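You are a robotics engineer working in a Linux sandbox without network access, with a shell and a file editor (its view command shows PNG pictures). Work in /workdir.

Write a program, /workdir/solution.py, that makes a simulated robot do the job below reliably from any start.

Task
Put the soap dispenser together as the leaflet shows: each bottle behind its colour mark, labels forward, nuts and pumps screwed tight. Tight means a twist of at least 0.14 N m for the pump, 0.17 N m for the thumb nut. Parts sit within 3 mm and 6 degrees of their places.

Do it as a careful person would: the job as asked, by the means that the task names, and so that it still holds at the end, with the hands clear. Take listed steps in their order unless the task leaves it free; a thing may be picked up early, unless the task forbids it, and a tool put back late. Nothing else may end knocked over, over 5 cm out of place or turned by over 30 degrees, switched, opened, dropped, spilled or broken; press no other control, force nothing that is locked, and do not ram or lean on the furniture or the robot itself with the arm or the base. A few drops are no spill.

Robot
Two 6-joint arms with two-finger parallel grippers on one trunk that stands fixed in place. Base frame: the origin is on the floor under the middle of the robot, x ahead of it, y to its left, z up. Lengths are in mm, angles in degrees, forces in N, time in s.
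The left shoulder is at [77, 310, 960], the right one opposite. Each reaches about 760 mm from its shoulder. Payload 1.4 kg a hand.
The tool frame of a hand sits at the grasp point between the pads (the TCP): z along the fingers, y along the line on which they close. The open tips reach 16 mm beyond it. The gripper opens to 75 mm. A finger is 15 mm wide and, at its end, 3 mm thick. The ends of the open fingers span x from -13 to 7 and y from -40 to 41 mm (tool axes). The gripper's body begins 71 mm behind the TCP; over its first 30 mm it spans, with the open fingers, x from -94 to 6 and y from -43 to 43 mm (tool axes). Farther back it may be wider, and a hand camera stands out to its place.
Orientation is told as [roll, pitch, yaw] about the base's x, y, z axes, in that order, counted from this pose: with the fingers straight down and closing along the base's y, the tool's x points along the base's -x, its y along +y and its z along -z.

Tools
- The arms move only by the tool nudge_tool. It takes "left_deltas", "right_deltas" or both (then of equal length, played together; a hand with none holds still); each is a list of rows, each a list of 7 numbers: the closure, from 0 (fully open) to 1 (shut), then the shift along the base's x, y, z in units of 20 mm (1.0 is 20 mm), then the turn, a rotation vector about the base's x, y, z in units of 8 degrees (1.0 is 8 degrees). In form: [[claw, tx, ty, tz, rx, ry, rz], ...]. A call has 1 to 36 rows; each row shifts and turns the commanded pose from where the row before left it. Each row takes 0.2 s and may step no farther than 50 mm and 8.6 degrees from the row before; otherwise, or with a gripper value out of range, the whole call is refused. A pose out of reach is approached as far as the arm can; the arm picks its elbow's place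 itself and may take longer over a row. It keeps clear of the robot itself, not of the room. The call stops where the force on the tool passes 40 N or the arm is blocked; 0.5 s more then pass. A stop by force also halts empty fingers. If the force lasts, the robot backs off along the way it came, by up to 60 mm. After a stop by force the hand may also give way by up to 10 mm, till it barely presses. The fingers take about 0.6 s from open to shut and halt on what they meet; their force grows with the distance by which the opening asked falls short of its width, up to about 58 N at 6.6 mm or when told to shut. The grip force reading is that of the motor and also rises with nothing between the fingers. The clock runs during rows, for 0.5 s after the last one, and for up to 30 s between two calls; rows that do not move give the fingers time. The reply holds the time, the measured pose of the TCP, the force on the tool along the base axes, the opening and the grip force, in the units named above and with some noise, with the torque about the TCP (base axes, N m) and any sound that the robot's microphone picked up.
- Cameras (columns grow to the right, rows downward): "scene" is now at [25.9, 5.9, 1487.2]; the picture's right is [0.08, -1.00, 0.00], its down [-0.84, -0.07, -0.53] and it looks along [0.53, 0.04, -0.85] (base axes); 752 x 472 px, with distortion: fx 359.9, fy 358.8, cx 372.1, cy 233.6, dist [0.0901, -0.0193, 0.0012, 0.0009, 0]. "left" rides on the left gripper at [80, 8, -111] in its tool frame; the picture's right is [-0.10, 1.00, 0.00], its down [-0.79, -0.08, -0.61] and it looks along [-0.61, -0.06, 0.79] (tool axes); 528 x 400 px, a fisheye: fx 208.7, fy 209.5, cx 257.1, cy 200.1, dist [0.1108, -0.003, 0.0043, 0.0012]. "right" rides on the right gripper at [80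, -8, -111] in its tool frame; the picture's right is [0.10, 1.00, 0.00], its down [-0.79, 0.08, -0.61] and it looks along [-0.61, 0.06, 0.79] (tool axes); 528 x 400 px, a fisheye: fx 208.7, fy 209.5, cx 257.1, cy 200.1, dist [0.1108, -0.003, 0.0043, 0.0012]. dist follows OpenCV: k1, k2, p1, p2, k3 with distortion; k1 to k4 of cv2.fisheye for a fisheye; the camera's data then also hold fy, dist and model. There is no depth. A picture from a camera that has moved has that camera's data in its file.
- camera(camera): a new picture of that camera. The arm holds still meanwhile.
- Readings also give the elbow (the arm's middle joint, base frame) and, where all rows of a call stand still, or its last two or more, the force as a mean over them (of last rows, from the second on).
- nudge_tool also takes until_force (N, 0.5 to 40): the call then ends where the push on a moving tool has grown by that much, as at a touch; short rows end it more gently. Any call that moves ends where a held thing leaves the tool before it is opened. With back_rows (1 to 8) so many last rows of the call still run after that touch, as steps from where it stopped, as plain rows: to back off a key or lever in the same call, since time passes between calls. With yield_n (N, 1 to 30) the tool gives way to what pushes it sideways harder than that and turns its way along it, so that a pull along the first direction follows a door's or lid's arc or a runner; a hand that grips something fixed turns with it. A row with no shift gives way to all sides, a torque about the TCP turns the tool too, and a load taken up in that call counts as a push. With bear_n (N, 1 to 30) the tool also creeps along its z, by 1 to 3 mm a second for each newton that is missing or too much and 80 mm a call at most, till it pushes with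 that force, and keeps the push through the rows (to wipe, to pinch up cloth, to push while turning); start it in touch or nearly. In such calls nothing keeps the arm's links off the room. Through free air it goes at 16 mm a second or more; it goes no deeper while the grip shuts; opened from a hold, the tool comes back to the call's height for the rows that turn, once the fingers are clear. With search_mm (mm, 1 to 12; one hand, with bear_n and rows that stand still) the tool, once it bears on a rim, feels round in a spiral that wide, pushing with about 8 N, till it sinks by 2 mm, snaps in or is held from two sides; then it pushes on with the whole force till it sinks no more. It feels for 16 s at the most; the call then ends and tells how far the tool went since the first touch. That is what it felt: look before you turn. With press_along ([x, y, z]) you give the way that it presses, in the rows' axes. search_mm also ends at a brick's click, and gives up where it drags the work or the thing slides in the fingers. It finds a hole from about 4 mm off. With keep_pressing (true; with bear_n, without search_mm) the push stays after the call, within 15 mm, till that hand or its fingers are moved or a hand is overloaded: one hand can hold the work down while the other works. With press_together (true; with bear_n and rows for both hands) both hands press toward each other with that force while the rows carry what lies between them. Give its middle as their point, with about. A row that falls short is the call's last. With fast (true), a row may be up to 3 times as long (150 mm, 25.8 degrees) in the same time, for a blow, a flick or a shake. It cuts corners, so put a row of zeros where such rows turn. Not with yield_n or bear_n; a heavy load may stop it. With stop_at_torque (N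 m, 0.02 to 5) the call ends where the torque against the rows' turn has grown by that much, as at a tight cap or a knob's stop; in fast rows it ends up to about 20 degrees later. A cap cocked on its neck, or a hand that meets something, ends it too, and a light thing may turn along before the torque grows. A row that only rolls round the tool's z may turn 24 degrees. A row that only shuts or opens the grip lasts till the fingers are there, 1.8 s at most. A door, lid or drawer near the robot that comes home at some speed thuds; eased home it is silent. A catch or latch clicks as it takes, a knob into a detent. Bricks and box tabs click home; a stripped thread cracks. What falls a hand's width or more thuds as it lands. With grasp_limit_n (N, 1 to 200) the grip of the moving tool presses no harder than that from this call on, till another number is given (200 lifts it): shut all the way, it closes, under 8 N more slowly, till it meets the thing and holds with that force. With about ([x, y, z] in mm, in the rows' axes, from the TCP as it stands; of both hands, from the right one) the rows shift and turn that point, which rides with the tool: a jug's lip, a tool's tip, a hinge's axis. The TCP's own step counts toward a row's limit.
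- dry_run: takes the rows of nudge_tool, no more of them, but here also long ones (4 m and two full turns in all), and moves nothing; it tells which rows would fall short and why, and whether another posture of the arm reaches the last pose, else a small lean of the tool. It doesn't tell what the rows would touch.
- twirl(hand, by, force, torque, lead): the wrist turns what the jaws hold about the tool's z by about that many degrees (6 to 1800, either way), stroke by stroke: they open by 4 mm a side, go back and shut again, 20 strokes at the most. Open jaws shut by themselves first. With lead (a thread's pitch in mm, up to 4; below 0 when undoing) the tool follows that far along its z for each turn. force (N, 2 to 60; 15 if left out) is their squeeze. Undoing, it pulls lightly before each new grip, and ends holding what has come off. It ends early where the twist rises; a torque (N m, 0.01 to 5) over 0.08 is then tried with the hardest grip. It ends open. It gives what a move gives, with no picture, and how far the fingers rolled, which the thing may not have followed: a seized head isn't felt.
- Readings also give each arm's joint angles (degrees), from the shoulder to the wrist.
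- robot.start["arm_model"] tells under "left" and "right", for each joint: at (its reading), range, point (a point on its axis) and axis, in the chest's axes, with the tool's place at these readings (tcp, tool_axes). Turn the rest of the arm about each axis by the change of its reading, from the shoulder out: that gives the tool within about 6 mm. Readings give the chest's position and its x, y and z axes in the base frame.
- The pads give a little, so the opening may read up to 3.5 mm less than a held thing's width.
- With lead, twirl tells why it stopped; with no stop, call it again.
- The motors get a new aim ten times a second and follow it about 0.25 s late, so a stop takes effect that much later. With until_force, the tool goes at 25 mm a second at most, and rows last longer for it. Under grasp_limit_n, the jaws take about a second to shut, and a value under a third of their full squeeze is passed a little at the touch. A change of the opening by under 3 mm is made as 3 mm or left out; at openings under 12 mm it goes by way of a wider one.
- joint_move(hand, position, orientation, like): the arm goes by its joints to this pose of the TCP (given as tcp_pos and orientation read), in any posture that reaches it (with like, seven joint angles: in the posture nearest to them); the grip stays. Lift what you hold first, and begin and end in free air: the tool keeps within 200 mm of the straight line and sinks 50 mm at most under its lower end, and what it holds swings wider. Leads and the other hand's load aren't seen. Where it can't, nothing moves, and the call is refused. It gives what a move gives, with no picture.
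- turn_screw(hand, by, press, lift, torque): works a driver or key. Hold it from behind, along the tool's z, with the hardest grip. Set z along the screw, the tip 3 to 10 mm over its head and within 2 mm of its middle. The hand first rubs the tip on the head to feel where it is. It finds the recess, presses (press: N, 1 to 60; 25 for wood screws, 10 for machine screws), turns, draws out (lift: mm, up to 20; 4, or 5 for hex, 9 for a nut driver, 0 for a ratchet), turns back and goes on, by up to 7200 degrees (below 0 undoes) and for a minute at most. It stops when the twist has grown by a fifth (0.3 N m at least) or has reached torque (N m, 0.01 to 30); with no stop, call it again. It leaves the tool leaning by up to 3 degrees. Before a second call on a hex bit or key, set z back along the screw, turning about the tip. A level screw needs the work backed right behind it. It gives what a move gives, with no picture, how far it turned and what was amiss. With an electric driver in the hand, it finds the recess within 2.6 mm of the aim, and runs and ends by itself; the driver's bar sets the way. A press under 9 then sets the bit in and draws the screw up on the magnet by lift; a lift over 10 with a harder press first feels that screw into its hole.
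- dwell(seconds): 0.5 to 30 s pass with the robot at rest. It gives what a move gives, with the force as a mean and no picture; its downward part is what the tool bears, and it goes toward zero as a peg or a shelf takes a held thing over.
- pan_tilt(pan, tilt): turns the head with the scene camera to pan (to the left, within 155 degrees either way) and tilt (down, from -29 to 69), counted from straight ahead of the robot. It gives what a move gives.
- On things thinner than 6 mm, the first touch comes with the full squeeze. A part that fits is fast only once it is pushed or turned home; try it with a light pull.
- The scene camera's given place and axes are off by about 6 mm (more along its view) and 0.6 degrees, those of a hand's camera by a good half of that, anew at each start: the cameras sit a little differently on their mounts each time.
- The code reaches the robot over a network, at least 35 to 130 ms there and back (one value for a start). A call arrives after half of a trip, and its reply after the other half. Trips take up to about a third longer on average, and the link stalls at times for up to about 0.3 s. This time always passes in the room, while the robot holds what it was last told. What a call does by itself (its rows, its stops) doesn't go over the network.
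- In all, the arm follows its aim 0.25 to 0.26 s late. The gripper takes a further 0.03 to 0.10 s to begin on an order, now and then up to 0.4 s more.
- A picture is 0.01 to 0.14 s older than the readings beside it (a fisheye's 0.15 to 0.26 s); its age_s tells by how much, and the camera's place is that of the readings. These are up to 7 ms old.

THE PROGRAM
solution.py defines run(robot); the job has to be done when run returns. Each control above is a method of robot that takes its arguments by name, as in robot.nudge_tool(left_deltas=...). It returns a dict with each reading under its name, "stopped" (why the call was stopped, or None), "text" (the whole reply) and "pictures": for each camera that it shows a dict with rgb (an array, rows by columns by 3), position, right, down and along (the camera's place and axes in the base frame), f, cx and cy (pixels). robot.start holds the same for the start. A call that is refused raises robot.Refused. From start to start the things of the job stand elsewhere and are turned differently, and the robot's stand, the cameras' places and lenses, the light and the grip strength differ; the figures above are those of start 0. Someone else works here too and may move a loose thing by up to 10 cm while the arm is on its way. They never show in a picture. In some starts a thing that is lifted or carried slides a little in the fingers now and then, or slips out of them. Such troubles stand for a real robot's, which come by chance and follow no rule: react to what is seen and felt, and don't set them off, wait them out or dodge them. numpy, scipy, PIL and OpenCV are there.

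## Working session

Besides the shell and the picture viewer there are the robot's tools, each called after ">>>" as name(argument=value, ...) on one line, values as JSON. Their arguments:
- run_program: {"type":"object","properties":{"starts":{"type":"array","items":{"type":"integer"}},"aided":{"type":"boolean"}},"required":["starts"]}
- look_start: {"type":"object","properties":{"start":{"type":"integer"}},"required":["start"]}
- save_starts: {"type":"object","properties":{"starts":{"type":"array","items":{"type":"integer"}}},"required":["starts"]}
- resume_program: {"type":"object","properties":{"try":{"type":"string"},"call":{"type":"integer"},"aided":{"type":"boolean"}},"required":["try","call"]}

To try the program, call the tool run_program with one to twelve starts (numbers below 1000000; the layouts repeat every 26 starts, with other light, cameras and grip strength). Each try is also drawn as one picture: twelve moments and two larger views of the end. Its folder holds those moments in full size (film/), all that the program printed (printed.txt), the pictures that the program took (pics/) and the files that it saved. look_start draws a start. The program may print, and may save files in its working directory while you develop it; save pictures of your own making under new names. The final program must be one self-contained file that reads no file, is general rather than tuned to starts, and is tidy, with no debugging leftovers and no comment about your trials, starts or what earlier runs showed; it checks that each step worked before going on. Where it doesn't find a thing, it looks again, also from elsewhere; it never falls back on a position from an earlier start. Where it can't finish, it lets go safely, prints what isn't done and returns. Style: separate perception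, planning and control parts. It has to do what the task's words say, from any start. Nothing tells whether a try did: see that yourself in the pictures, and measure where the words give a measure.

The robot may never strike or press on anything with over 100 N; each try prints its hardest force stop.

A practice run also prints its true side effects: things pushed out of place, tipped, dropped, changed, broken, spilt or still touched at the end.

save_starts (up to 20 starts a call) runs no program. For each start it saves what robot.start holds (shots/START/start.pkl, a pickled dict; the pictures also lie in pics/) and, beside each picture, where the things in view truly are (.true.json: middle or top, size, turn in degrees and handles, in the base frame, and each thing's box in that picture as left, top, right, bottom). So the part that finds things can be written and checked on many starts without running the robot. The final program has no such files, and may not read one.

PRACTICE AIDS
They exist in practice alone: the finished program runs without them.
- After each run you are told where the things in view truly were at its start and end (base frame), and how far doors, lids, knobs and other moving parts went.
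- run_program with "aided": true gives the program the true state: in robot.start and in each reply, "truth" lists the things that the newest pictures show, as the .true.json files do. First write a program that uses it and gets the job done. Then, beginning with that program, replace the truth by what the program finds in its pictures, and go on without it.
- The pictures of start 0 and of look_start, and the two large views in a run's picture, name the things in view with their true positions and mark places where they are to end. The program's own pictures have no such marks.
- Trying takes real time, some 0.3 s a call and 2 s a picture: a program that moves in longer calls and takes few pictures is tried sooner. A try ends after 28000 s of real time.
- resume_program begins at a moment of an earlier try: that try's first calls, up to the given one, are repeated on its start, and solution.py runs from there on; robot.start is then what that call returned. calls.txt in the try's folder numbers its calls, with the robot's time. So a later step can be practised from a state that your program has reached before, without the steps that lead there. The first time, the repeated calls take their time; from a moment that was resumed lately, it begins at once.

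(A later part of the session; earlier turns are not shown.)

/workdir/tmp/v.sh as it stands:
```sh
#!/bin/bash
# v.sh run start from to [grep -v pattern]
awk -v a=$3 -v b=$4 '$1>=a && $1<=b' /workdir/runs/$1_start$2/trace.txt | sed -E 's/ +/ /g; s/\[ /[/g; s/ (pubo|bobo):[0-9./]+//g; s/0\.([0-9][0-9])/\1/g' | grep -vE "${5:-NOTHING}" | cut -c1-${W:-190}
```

```bash
cd /workdir && W=160 tmp/v.sh 043 115 936 1060 'settle|see s|travel'
```

```text
 936 2159 == done screw the third pump on T(56.3 16.0 102 y1 t0) err(-0.1 0.6 0.2 y0 l0) | holder T(305.0 28.0 798 y-89 t0) err(8.5 -2.6 0.0 y1 l0)
 936 2159 == put the drip pan in
 936 2159 plan pan left w 40.0 tilt 20.0 at take 20.0 at place 23.18 rating -3.0 cost 0.0 0s
 936 2159 take pan
 936 2159 grip pan
 939 2167 see l holder:63/23/59 pan:73/1.00/63
 939 2167 pan on None T(-217.9 8.8 17 y-146 t0) err(0.4 2.9 0.5 y-1 l0) 
 939 2167 line_up left left 1.8 pan
 941 2170 see l holder:63/21/57 pan:72/1.00/63
 941 2170 pan on None T(-217.9 8.8 17 y-146 t0) err(0.5 2.8 0.5 y-1 l0) 
 942 2173 slide miss [-0.8 -0.3 -1.2] [0.1 0.2 -0.2] F [0.1 0.7 2.1]
 942 2173 shut_on left pan 25
 943 2174 opening 39.4
 943 2174 lift left pan
 947 2179 see l holder:71/21/70 pan:52/80/36
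 947 2179 pan on left T(-216.8 13.8 60 y-146 t1) err(-0.4 3.4 0.9 y-1 l1) grip [3.8 0. 21.8 -176.5 0.8 31.2] 
 947 2179 bring left pan
 949 2187 see l holder:79/20/75 plate:78/36/76 pan:80/80/79 fipu:65/83/57 sepu:67/81/61 thpu:53/32/44 orbo:50/20/40 whbo:57/14/34 finu:69/36/65
 949 2187 pan on left T(-5.9 -52.9 72 y-179 t17) err(-1.1 0.4 0.7 y0 l16) grip [3.9 -0.2 22.4 -175.9 0.9 31.5] 
 950 2191 slide miss [-1.5 -3.1 1.4] [0.1 0.1 -0.1] F [-0.9 0.4 1.2]
 950 2191 line_up left pan 1.8 pan holder
 952 2194 see l holder:75/23/70 plate:69/33/57 pan:79/81/78 fipu:65/63/53 sepu:55/33/50 orbo:57/23/24
 952 2194 pan on left T(-2.6 -36.0 42 y-179 t17) err(-1.1 0.7 0.0 y-0 l16) grip [4. -0.2 22.7 -176. 0.9 31.9] 
 953 2198 slide miss [-0.2 -2.8 4. ] [-0.5 -0.2 -0. ] F [-1.6 -1.3 6.5]
 954 2200 slide miss [1.7 11. 2.6] [2.1 -0.3 0.9] F [-2. 6.5 4.3]
 955 2202 slide miss [0.2 6.6 6.7] [1.8 -1. 0.8] F [0. -1.4 3.9]
 956 2204 slide miss [18. 2.5 8. ] [0.2 -3.9 1.3] F [6.2 -2.2 -1.6]
 957 2204 see l holder:66/24/63 plate:75/37/61 pan:76/81/75 fipu:65/39/53 sepu:43/22/28 orbo:63/36/27
 957 2204 pan on left T(1.4 -35.0 28 y-178 t21) err(-0.5 0.4 -1.4 y-1 l21) grip [3.4 -0.4 23.4 -176.5 0.7 31.6] 
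 957 2204 let_go left pan holder
 961 2211 see l holder:76/33/74 plate:76/36/68 pan:76/1.00/73 fipu:68/81/59 sepu:62/79/55 thpu:60/22/55 orbo:45/22/41 whbo:54/14/01 finu:75/12/66
 961 2211 pan on holder T(1.5 -31.0 23 y-178 t6) err(-0.3 1.2 -1.0 y-1 l3) 
 964 2221 see l holder:83/26/79 plate:75/17/59 pan:82/98/78 sepu:62/18/30 thpu:65/61/63 grbo:82/14/81 senu:76/83/73
 964 2221 pan on holder T(1.5 -31.0 23 y-178 t6) err(-0.8 0.8 -0.4 y-1 l5) 
 964 2221 rub pan
 967 2232 see l holder:74/32/72 plate:80/40/78 pan:72/78/71 fipu:67/84/59 sepu:65/83/55 thpu:64/37/49 orbo:72/25/35 whbo:57/14/10 finu:79/10/64
 967 2232 pan on holder T(1.5 -31.0 23 y-178 t6) err(-0.8 0.8 -0.5 y-1 l5) 
 967 2232 line_up left left 1.8 pan
 969 2236 see l holder:73/32/70 plate:79/38/78 pan:71/72/64 fipu:66/71/56 sepu:68/75/60 thpu:58/16/34 orbo:70/26/34 whbo:54/14/12
 969 2236 pan on holder T(1.5 -31.0 23 y-178 t6) err(-0.8 0.8 -0.6 y-1 l5) 
 970 2239 slide miss [-0.7 -0.9 2.2] [-0.1 0. -0.2] F [-1.1 -0.4 2.1]
 973 2246 see l holder:76/31/72 plate:81/38/80 pan:77/80/71 fipu:65/84/58 sepu:67/84/58 thpu:66/39/53 orbo:71/25/35 whbo:52/14/06 finu:74/17/59
 973 2246 pan on holder T(-0.5 -29.0 23 y-180 t6) err(-0.4 0.9 -0.5 y1 l5) 
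 976 2256 see l holder:84/26/81 plate:78/17/66 pan:81/96/76 sepu:66/19/43 thpu:67/67/65 grbo:69/11/69 senu:78/94/76
 976 2256 pan on holder T(-0.5 -29.0 23 y-180 t6) err(-0.4 0.0 0.2 y0 l7) 
 976 2256 rub pan
 979 2267 see l holder:73/33/71 plate:80/40/80 pan:78/80/74 fipu:65/84/58 sepu:66/83/57 thpu:63/47/48 orbo:75/25/35 whbo:61/14/22 finu:75/22/66
 979 2267 pan on holder T(-0.5 -29.0 23 y-180 t6) err(-0.6 0.7 -0.0 y0 l6) 
 979 2267 line_up left left 1.8 pan
 981 2271 see l holder:71/33/70 plate:77/40/76 pan:77/75/73 fipu:66/75/57 sepu:63/80/54 thpu:50/19/21 orbo:60/19/11 whbo:62/14/17
 981 2271 pan on holder T(-0.5 -29.0 23 y-180 t6) err(-0.7 0.9 -0.2 y0 l6) 
 982 2274 slide miss [-2.9 3.9 1.5] [0.8 0.3 -0.3] F [-2.6 0.6 4.5]
 985 2281 see l holder:74/34/71 plate:81/39/80 pan:76/76/75 fipu:67/84/60 sepu:67/83/57 thpu:63/45/52 orbo:73/25/35 whbo:62/14/13 finu:76/26/67
 985 2281 pan on holder T(1.5 -28.0 23 y-180 t7) err(-1.3 0.3 -0.2 y0 l5) 
 988 2291 see l holder:83/27/78 plate:74/18/58 pan:74/96/57 sepu:61/21/41 thpu:64/66/61 grbo:78/12/71 senu:78/91/74
 988 2291 pan on holder T(1.5 -28.0 23 y-180 t7) err(-1.2 -0.4 0.0 y-1 l7) 
 988 2291 rub pan
 991 2302 see l holder:73/34/71 plate:81/41/80 pan:77/77/76 fipu:68/83/60 sepu:69/83/62 thpu:61/37/46 orbo:75/25/34 whbo:71/14/37 finu:76/23/68
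 991 2302 pan on holder T(1.5 -28.0 23 y-180 t7) err(-1.3 0.4 -0.1 y0 l6) 
 991 2302 line_up left left 1.8 pan
 993 2306 see l holder:75/32/72 plate:80/39/77 pan:74/74/66 fipu:66/76/58 sepu:67/81/59 thpu:49/21/24 orbo:73/26/36 whbo:60/14/12
 993 2306 pan on holder T(1.5 -28.0 23 y-180 t7) err(-1.3 0.5 -0.3 y0 l5) 
 994 2309 slide miss [-1.2 2.6 1.8] [0.4 0.3 -0.3] F [-1.4 -0.4 2.5]
 997 2316 see l holder:76/39/74 plate:81/40/81 pan:78/76/78 fipu:67/84/60 sepu:64/83/58 thpu:65/38/53 orbo:61/18/11 whbo:64/14/05 finu:75/30/68
 997 2316 pan on holder T(-0.5 -28.0 23 y-180 t7) err(-0.7 0.2 -0.4 y0 l5) 
1000 2326 see l holder:84/26/82 plate:77/17/62 pan:78/96/71 sepu:63/18/35 thpu:65/62/63 grbo:76/12/74 senu:79/87/78
1000 2326 pan on holder T(-0.5 -28.0 23 y-180 t7) err(-0.6 -0.7 0.0 y-0 l8) 
1000 2326 TROUBLE in fit_pan it does not lie in its rim
1000 2326 clear
1002 2330 JOINTMOVE
1005 2341 pan on holder T(-0.5 -28.0 23 y-180 t7) err(-0.6 -0.6 0.1 y-0 l7) 
1005 2341 pan on holder T(-0.5 -28.0 23 y-180 t7) err(-0.6 -0.5 0.2 y-0 l7) 
1005 2341 rub pan
1009 2358 see l holder:76/34/73 plate:79/40/79 pan:77/78/75 fipu:67/84/60 sepu:64/83/55 thpu:65/38/51 orbo:71/25/32 whbo:62/14/11 finu:76/26/69
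1009 2358 pan on holder T(-0.5 -28.0 23 y-180 t7) err(-0.8 0.4 -0.1 y1 l7) 
1009 2358 line_up left left 1.8 pan
1011 2362 see l holder:76/33/74 plate:80/39/79 pan:79/73/75 fipu:66/77/57 sepu:64/80/54 thpu:50/19/20 orbo:75/26/39 whbo:61/14/22 finu:74/12/50
1011 2362 pan on holder T(-0.5 -28.0 23 y-180 t7) err(-0.7 0.5 -0.2 y1 l7) 
1012 2365 slide miss [-1.7 1.6 1.9] [0.5 0. -0.1] F [-0.7 0.1 3.5]
1015 2372 see l holder:75/33/70 plate:80/40/79 pan:73/80/63 fipu:64/84/57 sepu:65/83/57 thpu:64/45/51 orbo:74/25/33 whbo:70/14/33 finu:74/26/65
1015 2372 pan on holder T(-0.5 -29.0 23 y-180 t6) err(-0.5 1.4 -0.8 y1 l7) 
1018 2382 see l holder:84/26/83 plate:73/17/49 pan:81/95/78 sepu:61/24/47 thpu:65/69/62 grbo:68/11/67 senu:78/1.00/77
1018 2382 pan on holder T(-0.5 -29.0 23 y-180 t6) err(-0.5 0.2 -0.1 y0 l8) 
1018 2382 TROUBLE in fit_pan it does not lie in its rim
1018 2382 clear
1022 2397 pan on holder T(-0.5 -29.0 23 y-180 t6) err(-0.5 0.4 0.0 y0 l7) 
1022 2397 pan on holder T(-0.5 -29.0 23 y-180 t6) err(-0.6 0.5 0.1 y0 l7) 
1022 2397 rub pan
1026 2414 see l holder:74/36/72 plate:80/40/79 pan:75/75/69 fipu:67/83/60 sepu:68/83/61 thpu:54/29/37 orbo:62/18/15 whbo:63/14/18 finu:76/30/69
1026 2414 pan on holder T(-0.5 -29.0 23 y-180 t6) err(-0.9 0.6 -0.0 y0 l7) 
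1026 2414 line_up left left 1.8 pan
1028 2417 see l holder:74/33/71 plate:80/39/80 pan:77/73/70 fipu:63/73/51 sepu:61/78/50 thpu:51/17/21 orbo:56/19/09 whbo:60/14/20
1028 2417 pan on holder T(-0.5 -29.0 23 y-180 t6) err(-0.8 0.6 -0.3 y-0 l7) 
1029 2420 slide miss [-2.1 2.3 1.8] [0.4 0.2 0.2] F [-0.1 0.5 1.9]
1032 2427 see l holder:76/34/73 plate:80/40/80 pan:75/76/75 fipu:68/84/63 sepu:68/83/61 thpu:64/45/50 orbo:76/25/35 whbo:66/14/17 finu:77/27/70
1032 2427 pan on holder T(1.5 -29.0 23 y-180 t7) err(-0.9 1.4 -1.3 y1 l7) 
1034 2437 JOINTMOVE
1036 2438 see l holder:83/27/79 plate:76/17/61 pan:81/96/74 sepu:64/19/42 thpu:69/64/65 grbo:71/12/70 senu:77/89/73
1036 2438 pan on holder T(1.5 -29.0 23 y-180 t7) err(-1.2 0.2 -0.1 y0 l8) 
1036 2438 TROUBLE in fit_pan it does not lie in its rim
1036 2438 clear
1040 2453 pan on holder T(1.5 -29.0 23 y-180 t7) err(-1.2 0.3 0.0 y0 l7) 
1040 2453 pan on holder T(1.5 -29.0 23 y-180 t7) err(-1.2 0.4 0.1 y0 l7) 
1040 2453 rub pan
1044 2470 see l holder:74/33/70 plate:81/40/80 pan:73/76/72 fipu:66/84/60 sepu:65/83/56 thpu:64/46/52 orbo:73/25/37 whbo:72/14/20 finu:78/25/71
1044 2470 pan on holder T(1.5 -29.0 23 y-180 t7) err(-1.2 0.5 -0.2 y0 l8) 
1044 2470 line_up left left 1.8 pan
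1047 2477 see l holder:76/32/74 plate:81/40/79 pan:75/74/73 fipu:62/73/49 sepu:61/81/53 thpu:47/21/24 orbo:76/25/41 whbo:63/14/33
1047 2477 pan on holder T(1.5 -29.0 23 y-180 t7) err(-1.2 1.1 -0.4 y1 l8) 
1050 2483 see l holder:75/33/71 plate:79/40/78 pan:79/73/76 fipu:62/75/50 sepu:60/80/49 thpu:49/20/24 orbo:73/26/36 whbo:62/14/23
1050 2483 pan on holder T(1.5 -29.0 23 y-180 t7) err(-1.1 1.4 -0.6 y1 l8) 
1051 2486 slide miss [-2.6 1.7 1.9] [0.3 0.1 0. ] F [-1.5 0.6 4.5]
1054 2494 see l holder:74/33/72 plate:79/40/78 pan:72/76/69 fipu:64/84/57 sepu:66/83/59 thpu:64/47/51 orbo:75/25/36 whbo:74/14/27 finu:76/26/69
1054 2494 pan on holder T(1.5 -29.0 23 y-180 t6) err(-0.3 1.7 -1.7 y1 l6) 
1057 2503 see l holder:83/26/80 plate:76/18/58 pan:80/96/71 sepu:60/22/41 thpu:64/69/60 grbo:80/12/80 senu:77/94/74
1057 2503 pan on holder T(1.5 -29.0 23 y-180 t6) err(-0.7 0.1 0.0 y0 l7) 
1057 2503 TROUBLE in fit_pan it does not lie in its rim
1057 2503 clear
```

```bash
cd /workdir && wc -l src/m*.py && cat src/m5_finder.py
```

```text
   186 src/m1_geometry.py
   285 src/m2_shapes.py
   182 src/m3_vision.py
   275 src/m4_world.py
   408 src/m5_finder.py
   394 src/m6_plan.py
   148 src/m7_arm.py
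   445 src/m8_hands.py
   402 src/m9_job.py
  2725 total
# ==================================================================================================
# Perception: finding things and reading labels
# ==================================================================================================

FOUND = 0.5               # the least rating at which a thing counts as found
GONE, CONFIRMED = 0.32, 0.47      # the likeness below which a thing has gone, and above which it is surely there
WORK_AREA = ((180, -460), (660, 680))
LABEL_LINES = grid(np.linspace(-13, 13, 14), [-BOTTLE_HALF], [51.0, 57.7, 64.5])   # above, on and below the bold text
NOZZLE_TIP, NOZZLE_YAWS = grid([-1.5, 0, 1.5], [-23.5, -21, -18.5], [40.5]), np.arange(360)
Sighting = namedtuple("Sighting", "rating pose")

# The angles by which a fallen part may be tipped, and the turns about its own axis that put another side down.
STANCES = {"bottle": ((22, 45, 68, 90, 108), (0,)), "nut": (range(30, 181, 30), (0,)),
           "pump": ((25, 50, 75, 90, 105), (0, 90, 180, 270)),
           "plate": ((10, 20, 30, 45), (0, 90)), "pan": ((15, 30, 90, 165, 180), (0, 90))}
STRAY = 165.0             # how far a part may have got from where it was last known to be
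JOLT = spread_on_plane(4, 1.5)            # how far a knock may have moved the holder
LOOSE, KEPT_VIEW_SPREAD = (4, 4, 4, 5, 5, 5), (1, 1, 1, 0.2, 0.2, 0.2)


def scan(views, spreads, shape, poses, shifts):
    """Try an outline at each pose with each shift. Returns each pose's best sighting, the best first."""
    sightings, everywhere = [], np.ones(np.max([view.free.shape for view in views], 0), np.uint8)
    for pose in poses:
        patches = carry(pose, shape.patches) + shifts[:, None]
        paint = np.mean([view.paint_share(shape.paint, patches) for view in views], 0)
        tried, scores = shifts[paint > 0.55], 0.2 * paint[paint > 0.55]
        if len(tried):
            for view, spread in zip(views, spreads):
                outline = view.outline(shape, pose, region=everywhere)
                if len(outline.points) > 5:
                    some = slice(None, None, 1 + len(outline.points) * len(views) // 130)
                    pixels = view.project(carry(pose, outline.points[some]) + tried[:, None])
                    scores += view.edge_score(pixels, outline.normals[some], outline.weights[some], spread) / len(views)
            sightings.append(Sighting(scores.max(), moved(*tried[scores.argmax()]) @ pose))
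    return best_first(sightings)


def best_first(sightings):
    return sorted(sightings, key=lambda sighting: -sighting.rating)


def alike(shape, a, b, shift, turn):
    return length(a[:3, 3] - b[:3, 3]) < shift and abs(wrap(heading(a) - heading(b), shape.period)) < turn


def ground(world, point):
    """The height of the board or the table under a point."""
    for name in world.shapes:
        if name.endswith("board") and (abs(carry(inverse(world.pose(name)), point)[:2]) - BOARD[:2]).max() < 8:
            return TABLE + BOARD[2]
    return TABLE


def is_over_holder(world, pose):
    return "holder" in world.shapes and (abs(carry(inverse(world.pose("holder")), pose[:3, 3])[:2]) < BASE[:2]).all()


def upright_sightings(world, view, shape, height):
    """Search the work area for an upright thing. Without a height, it stands on the ground."""
    low, high = np.array(WORK_AREA, float)
    step, size = 3 * view.pixel_size(np.r_[(low + high) / 2, TABLE + 40]), length(shape.rows[:, :2]).max()
    counts = np.ceil((high - low) / min(14 * step, 2 * size)).astype(int)
    half = (high - low) / counts / 2
    tiles = grid(*(np.linspace(a + h, b - h, count) for a, b, h, count in zip(low, high, half, counts)))
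    shifts = grid(*(np.linspace(-h, h, 2 + int(2 * h / step)) for h in half), [0])
    yaw_step = min(15.0, 1.7 * step / size / DEGREE)
    yaws = np.linspace(0, shape.period, int(np.ceil(shape.period / yaw_step)), endpoint=False)
    poses = [upright(x, y, height or ground(world, (x, y, TABLE)), yaw) for x, y in tiles for yaw in yaws]
    sightings = scan([view], [2], shape, poses, shifts)
    if height:
        return sightings
    return [Sighting(rating, grounded(world, view, pose)) for rating, pose in sightings[:200]]


def grounded(world, view, pose):
    """A pose slid along its line of sight to the height of the ground."""
    ray = pose[:3, 3] - view.pose[:3, 3]
    return moved(*ray * (ground(world, pose[:3, 3]) - pose[2, 3]) / ray[2]) @ pose


def is_vacant(world, name, pose):
    """Whether no other thing of some height is known to stand where this pose would put a thing."""
    if name.endswith("board"):
        others = [other for other in world.shapes if other.endswith("board") and other != name]
        return all(length(world.pose(other)[:2, 3] - pose[:2, 3]) > 2 * BOARD[0] for other in others)
    patches = carry(pose, THINGS[name][0].patches)
    if name in NUTS and "orange bottle" in world.shapes:      # its neck looks much like a nut
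        if length(patches - carry(world.pose("orange bottle"), (0, 0, BOTTLE_TOP))).mean() < 22:
            return False
    return all(shape.gap(carry(inverse(other), patches)).mean() > 2 for shape, other in world.solids(name))


def find(world, view, name, refuted):
    """Look for an upright thing in a picture, and believe the best sighting. Returns whether there was one.

    The first height is the likeliest. Poses at which a closer look did not show it come last.
    """
    view.pose = world.pose(view.camera)
    (shape, heights), poses = THINGS[name], []
    for rank, height in enumerate(heights):
        distinct = []
        for _, pose in upright_sightings(world, view, shape, height):
            if not any(alike(shape, pose, other, 14, 25) for other in distinct) and is_vacant(world, name, pose):
                distinct.append(pose)
                if len(distinct) == 6:
                    break
        poses += [(0.8 ** rank, pose) for pose in distinct]
    best = Sighting(0.0, None)
    for odds, pose in poses:
        trial = world.copy()
        trial.put(name, pose, spread_on_plane(8, 6 if shape.period > 1 else 0), None, shape)
        quality, share, _ = trial.adjust(view, name)
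        paint = view.paint_share(shape.paint, carry(trial.pose(name), shape.patches))
        rating = quality * min(1.0, 0.4 + share) * min(1.0, 0.3 + paint)
        if rating > FOUND and is_vacant(world, name, trial.pose(name)):
            rating *= odds * 0.5 ** any(alike(shape, trial.pose(name), other, 12, 15) for other in refuted)
            best = max(best, Sighting(rating, trial.pose(name)), key=lambda sighting: sighting.rating)
    if best.pose is not None:
        world.put(name, best.pose, spread_on_plane(10, 6 if shape.period > 1 else 0), None, shape)
        world.adjust(view, name)
        if name in PARTS and best.pose[2, 3] < TABLE + 1:         # it may stand on a board that has been missed
            world.loosen(name, (6, 6, 6, 0, 0, 0))
    view.pose = world.pose(view.camera)
    return best.pose is not None


def likeness(world, view, name, match):
    """How much a picture looks like a thing where that is believed to be, by its outline and its paint."""
    shape = world.shapes[name]
    paint = view.paint_share(shape.paint, carry(world.pose(name), shape.patches))
    return (match.quality + match.weakest) / 2 + 0.1 * (paint - 0.5)


def spreads_for(views, point, slack):
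    """So many millimetres at a point, as whole pixels of each view."""
    return [int(np.clip(round(slack / view.pixel_size(point)), 1, 5)) for view in views]


def stray_sightings(world, views, name, place):
    """Search round a place for a part in any stance, on the ground or on top of other things."""
    shape, (tips, spins) = THINGS[name][0], STANCES[family(name)]
    size = length(shape.points - shape.middle).max()
    step = np.clip(size / 5, 4, 10)
    yaws = np.arange(0, 360, min(30, 1.4 * step / size / DEGREE))
    stances = [turned(z=yaw) for yaw in yaws[yaws < shape.period]]
    stances += [turned(z=yaw) @ turned(x=tip) @ turned(z=spin) for tip in tips for spin in spins for yaw in yaws]
    stances = [stance @ moved(*-shape.middle) for stance in stances]
    stances = [moved(z=-carry(stance, shape.points)[:, 2].min()) @ stance for stance in stances]
    across = np.arange(-STRAY / 3, STRAY / 3, step)
    shifts, sightings = grid(across, across, np.arange(0, 136, 9)), []
    for tile in grid([-1, 0, 1], [-1, 0, 1], [0]) * STRAY * 2 / 3 + (*place[:2], TABLE):
        gaps = [other.gap(carry(inverse(pose), tile + shifts)) for other, pose in world.solids(name)]
        poses, resting = [moved(*tile) @ stance for stance in stances], np.min([shifts[:, 2], *gaps], 0) < 14
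        sightings += scan(views, spreads_for(views, tile, step / 2), shape, poses, shifts[resting])
    return best_first(sightings)


def climbed(views, shape, sighting):
    """A sighting made better by ever smaller turns and shifts."""
    levers = np.array([length(np.cross(shape.points - shape.middle, axis)).mean() for axis in AXES])
    for slack in (4.5, 4.5, 3, 3, 2):
        turns = [np.zeros(3), *(sense * turn for turn in np.diag(slack / levers / DEGREE) for sense in (-1, 1))]
        poses = [sighting.pose @ about(shape.middle, turned(*turn)) for turn in turns]
        spreads = spreads_for(views, sighting.pose[:3, 3], slack)
        sighting = (scan(views, spreads, shape, poses, slack * grid(*[[-1, 0, 1]] * 3)) or [sighting])[0]
    return sighting


def laid_flat(world, shape, pose):
    """A pose turned so that the part's axis is upright or level, and let down onto the ground."""
    axis, middle = np.cross(AXES[2], pose[:3, 2]), carry(pose, shape.middle)
    tip = np.arctan2(length(axis), pose[2, 2]) / DEGREE
    pose = about(middle, turned(*-wrap(tip, 90) * axis / (length(axis) + 1e-9))) @ pose
    lowest = pose[2, 3] if tip < 45 else carry(pose, shape.rows[:, :3])[:, 2].min()
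    return moved(z=ground(world, middle) - lowest) @ pose


def fitted(world, views, name, pose, spread, bonus=0.0):
    """A part's pose fitted to pictures that were taken earlier, rated by how much they look like it."""
    trial, likenesses, shares = world.copy(), [], []
    trial.put(name, pose, spread, None, THINGS[name][0])
    for view in map(copy.copy, views * 2):
        trial.put(view.camera, view.pose, KEPT_VIEW_SPREAD)
        match = trial.adjust(view, name)
        likenesses.append(likeness(trial, view, name, match))
        shares.append(match.share)
    last = slice(len(views), None)
    return Sighting(np.dot(likenesses[last], shares[last]) / (sum(shares[last]) + 0.3) + bonus, trial.pose(name))


def find_stray(world, views, name, place):
    """The best sighting, in several pictures, of a part that has fallen or been moved near a place.

    Lying flat on the ground is likelier than any other stance, and counts for a little more.
    """
    shape, solids = THINGS[name][0], world.solids(name)
    landmarks = shape.points if shape.period > 1 else shape.middle + np.outer((-25, 25), AXES[2])

    def likeliest(sightings, count, slack):
        """The best ones that differ from each other and that rest on something without passing through it."""
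        chosen = []
        for sighting in best_first(sightings):
            marks = carry(sighting.pose, landmarks)
            if (len(chosen) < count and all(length(marks - other).mean() > 2 * slack for other, _ in chosen)
                    and -slack < clearance(carry(sighting.pose, shape.points), solids) < slack + 5
                    and is_vacant(world, name, sighting.pose)):
                chosen.append((marks, sighting))
        return [sighting for _, sighting in chosen]

    sightings = stray_sightings(world, views, name, place)
    sightings = [climbed(views, shape, sighting) for sighting in likeliest(sightings, 50, 9)]
    sightings = [fitted(world, views, name, pose, LOOSE) for _, pose in likeliest(sightings, 8, 6)]
    poses = [pose for _, pose in likeliest(sightings, 3, 6)]
    if poses and shape.period == 1:       # a small round part looks much the same in every stance
        stances = [turned(), turned(x=180), *(turned(z=yaw) @ turned(x=90) for yaw in range(0, 360, 20))]
        poses += [frame(stance[:3, :3], carry(poses[0], shape.middle)) @ moved(*-shape.middle) for stance in stances]
    bonus = 0.06 if shape.period == 1 else 0.02
    sightings += [fitted(world, views, name, laid_flat(world, shape, pose), spread_on_plane(3, 6), bonus)
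                  for pose in poses]
    sightings = likeliest(sightings, 1, 5)
    if name == "pan" and sightings and sightings[0].pose[2, 2] < 0:       # only its ribs tell which side is up
        sightings.append(fitted(world, views, name, sightings[0].pose @ about((0, 0, 9.6), turned(x=180)), LOOSE, 0.2))
    if name in world.nodes:               # it may not have moved at all
        sightings.append(fitted(world, views, name, world.pose(name), LOOSE))
    return best_first([*sightings, Sighting(0.0, None)])[0]


def follow_slide(world, view, name):
    """Allow for a held part having slid down or swung between the pads, if that fits clearly better."""
    hand, shape = world.parent(name), world.shapes[name]
    down = -world.pose(hand)[2, :3] * (1, 0, 1)
    lever = world.pose(name, hand)[:3, 3] - (0, 0, 9)
    ways = np.array([[*down / max(length(down), 0.1), 0, 0, 0], [*np.cross(AXES[1], lever) * DEGREE, *AXES[1]]])

    def supposing(amounts, spread):
        trial = world.copy()
        trial.displace(name, np.dot(amounts, ways), spread * ways)
        return trial

    def glance(amounts):
        outline = view.outline(shape, supposing(amounts, 0).pose(name))
        return view.edge_score(outline.pixels, outline.normals, outline.weights, 1) if len(outline.points) else 0

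    def rating(amounts, spread):
        trial = supposing(amounts, spread)
        match = trial.adjust(view, name)
        rated = likeness(trial, view, name, match) * match.share ** 0.3 - 0.002 * length(np.array(amounts))
        view.pose = world.pose(view.camera)
        return rated

    guesses = sorted(grid([0, 3, 6, 9, 12], np.arange(-12, 13, 4)), key=glance)[-4:]
    best, amounts = max((rating(amounts, 2.5), tuple(amounts)) for amounts in [(0, 0), *guesses])
    if best > rating((0, 0), 0.5) + 0.015:
        world.displace(name, np.dot(amounts, ways), 2.5 * ways)
    else:
        world.displace(name, 0, 0.5 * ways)


def label_pixels(view, side, others):
    """Where a bottle's side would show its text, and at how many pixels a millimetre (0 if it is hidden)."""
    points = carry(side, LABEL_LINES)
    pixels = view.project(points)
    if (carry(inverse(side), view.pose[:3, 3])[1] > -BOTTLE_HALF - 10 or not view.free[view.index(pixels)].all()
            or not view.unhidden(points, others).all()):
        return None, 0.0
    pixels = pixels.reshape(-1, 3, 2)
    along, across = pixels[-1, 1] - pixels[0, 1], pixels[7, 2] - pixels[7, 0]
    return pixels, abs(np.linalg.det([along, across])) / max(length(along), 12) / 13.5


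def label_evidence(world, view, name):
    """For each of a bottle's four sides, the log odds that this picture shows the label there."""
    evidence = np.zeros(4)
    for k in range(4):
        pixels, sharpness = label_pixels(view, world.pose(name) @ turned(z=90 * k), world.solids(name))
        if sharpness > 0.2:
            tones = view.sample(view.tones[..., 0], pixels)
            contrast = np.sort((tones[:, 0] + tones[:, 2]) / 2 - tones[:, 1])[3:-3].mean()
            evidence[k] = np.clip((contrast - min(0.25, 0.65 * (sharpness - 0.1))) / 0.03, -5, 5)
    return evidence


def label_odds(evidence):
    odds = np.exp(evidence - evidence.max())
    return odds / odds.sum()


def nozzle_evidence(world, view, name):
    """For each yaw in the holder, how much of a pump's nozzle would then lie on black in this picture."""
    pose = world.pose(name) @ turned(z=-heading(world.pose(name, "holder")))
    return view.paint_share("black", np.array([carry(pose @ turned(z=yaw), NOZZLE_TIP) for yaw in NOZZLE_YAWS]))


def nozzle_yaw(evidence, believed):
    """The yaw with the most evidence round it. Those near the believed one count for more."""
    near = np.exp(-(wrap(NOZZLE_YAWS[:, None] - NOZZLE_YAWS) / 8) ** 2)
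    return NOZZLE_YAWS[np.argmax(near @ evidence / near.sum(1) + 0.13 * (abs(wrap(NOZZLE_YAWS - believed)) < 20))]


class Watch:
    """Takes the pictures, and keeps the world and what is known of the labels up to date."""

    def __init__(self, robot, world):
        self.robot, self.world = robot, world
        self.labels = {name: np.zeros(4) for name in MARKS}
        self.refuted, self.suspects = {name: [] for name in THINGS}, set()
        self.strays = []          # parts that have left the place where they were last known to be
        self.fixed = set()        # parts that can no longer leave the holder
        self.blanks = {hand: world.copy().view(robot.start["pictures"][hand], hand) for hand in SIDE}

    def picture(self, camera):
        return self.world.view(self.robot.camera(camera=camera)["pictures"][camera], camera)

    def imagine(self, hand, tool):
        """The view that a hand's camera would have from a tool pose."""
        view = copy.copy(self.blanks[hand])
        view.tool, view.pose = tool, tool @ self.world.pose(hand + " camera", hand)
        return view

    def learn(self, view):
        """Learn from a picture. Returns the things that it confirms, and those that have gone from their places."""
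        world = self.world
        before = world.state.copy(), world.covariance.copy()
        matches = world.observe(view)
        standing = [match for name, match in matches.items() if world.parent(name) not in SIDE and match.share > 0.15]
        if standing and np.mean([match.quality for match in standing]) < 0.55:
            world.state, world.covariance = before
            world.doubt_camera(view.camera)
            if "holder" in matches:
                world.loosen("holder", JOLT)
            matches = world.observe(view)
        likenesses = {name: likeness(world, view, name, match) for name, match in matches.items()}
        gone = [name for name in matches if matches[name].share > 0.3 and likenesses[name] < GONE]
        if gone:
            world.state, world.covariance = before
            world.observe(view, gone)
        confirmed = [name for name in matches if matches[name].share > 0.15 and likenesses[name] > CONFIRMED]
        for name in MARKS.keys() & confirmed:
            weight = 0.5 if view.camera == "scene camera" else 1.0
            self.labels[name] = np.clip(self.labels[name] + weight * label_evidence(world, view, name), -8, 8)
        return confirmed, gone

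    def see(self, hand, *expected):
        """Look with a hand's camera. The expected things must not have gone. Returns the things confirmed."""
        view, held = self.picture(hand), self.world.held(hand)
        if held:
            follow_slide(self.world, view, held)
        confirmed, gone = self.learn(view)
        for name in expected:
            if name in gone:
                if self.world.parent(name) not in SIDE:
                    self.suspects.add(name)
                    self.refuted[name].append(self.world.pose(name))
                raise Trouble(f"the {name} is not where it was")
        return confirmed

    def search(self, view, name):
        """Find a thing anew that stands upright."""
        world = self.world
        if not find(world, view, name, self.refuted[name]):
            return
        if name in MARKS:
            self.labels[name] = np.zeros(4)
        if name.endswith("board"):
            for part in world.shapes.keys() & PARTS:
                if world.pose(part)[2, 3] < ground(world, world.pose(part)[:3, 3]) - 4:
                    world.forget(part)
        if name in PUMPS and "pump board" in world.shapes:
            pose = upright(*world.pose(name)[:3, 3], heading(world.pose("pump board")))
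            world.put(name, pose, spread_on_plane(6, 3))
            world.adjust(view, name)

    def search_stray(self, views, name, place):
        """Find a part anew that may lie anyhow near a place. Returns whether it was there."""
        world = self.world
        rating, pose = find_stray(world, views, name, place)
        if rating < CONFIRMED:
            return False
        parent = "holder" if is_over_holder(world, pose) else None
        world.put(name, inverse(world.pose(parent)) @ pose, (2, 2, 1.5, 2, 2, 2), parent, THINGS[name][0])
        if name in MARKS:
            self.labels[name] = np.zeros(4)
        return True

    def lose(self, name):
        """Stop believing that a thing is where it was."""
        self.world.put(name, self.world.pose(name), np.zeros(6))
        self.world.forget(name)
        if name in PARTS:
            self.strays.append(name)

    def survey(self):
        """Check everything with the head camera, and search for what is missing, except for the strays."""
        world, view = self.world, self.picture("scene")
        if "holder" in world.shapes:
            world.loosen("holder", JOLT)
        gone = self.suspects.union(self.learn(view)[1]) & world.shapes.keys() - self.fixed
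        for name in THINGS:
            if name in gone and world.parent(name) not in gone:
                self.lose(name)
        self.suspects.clear()
        for name in THINGS:
            if name not in world.shapes and name not in self.strays:
                self.search(view, name)
        self.learn(view)
```

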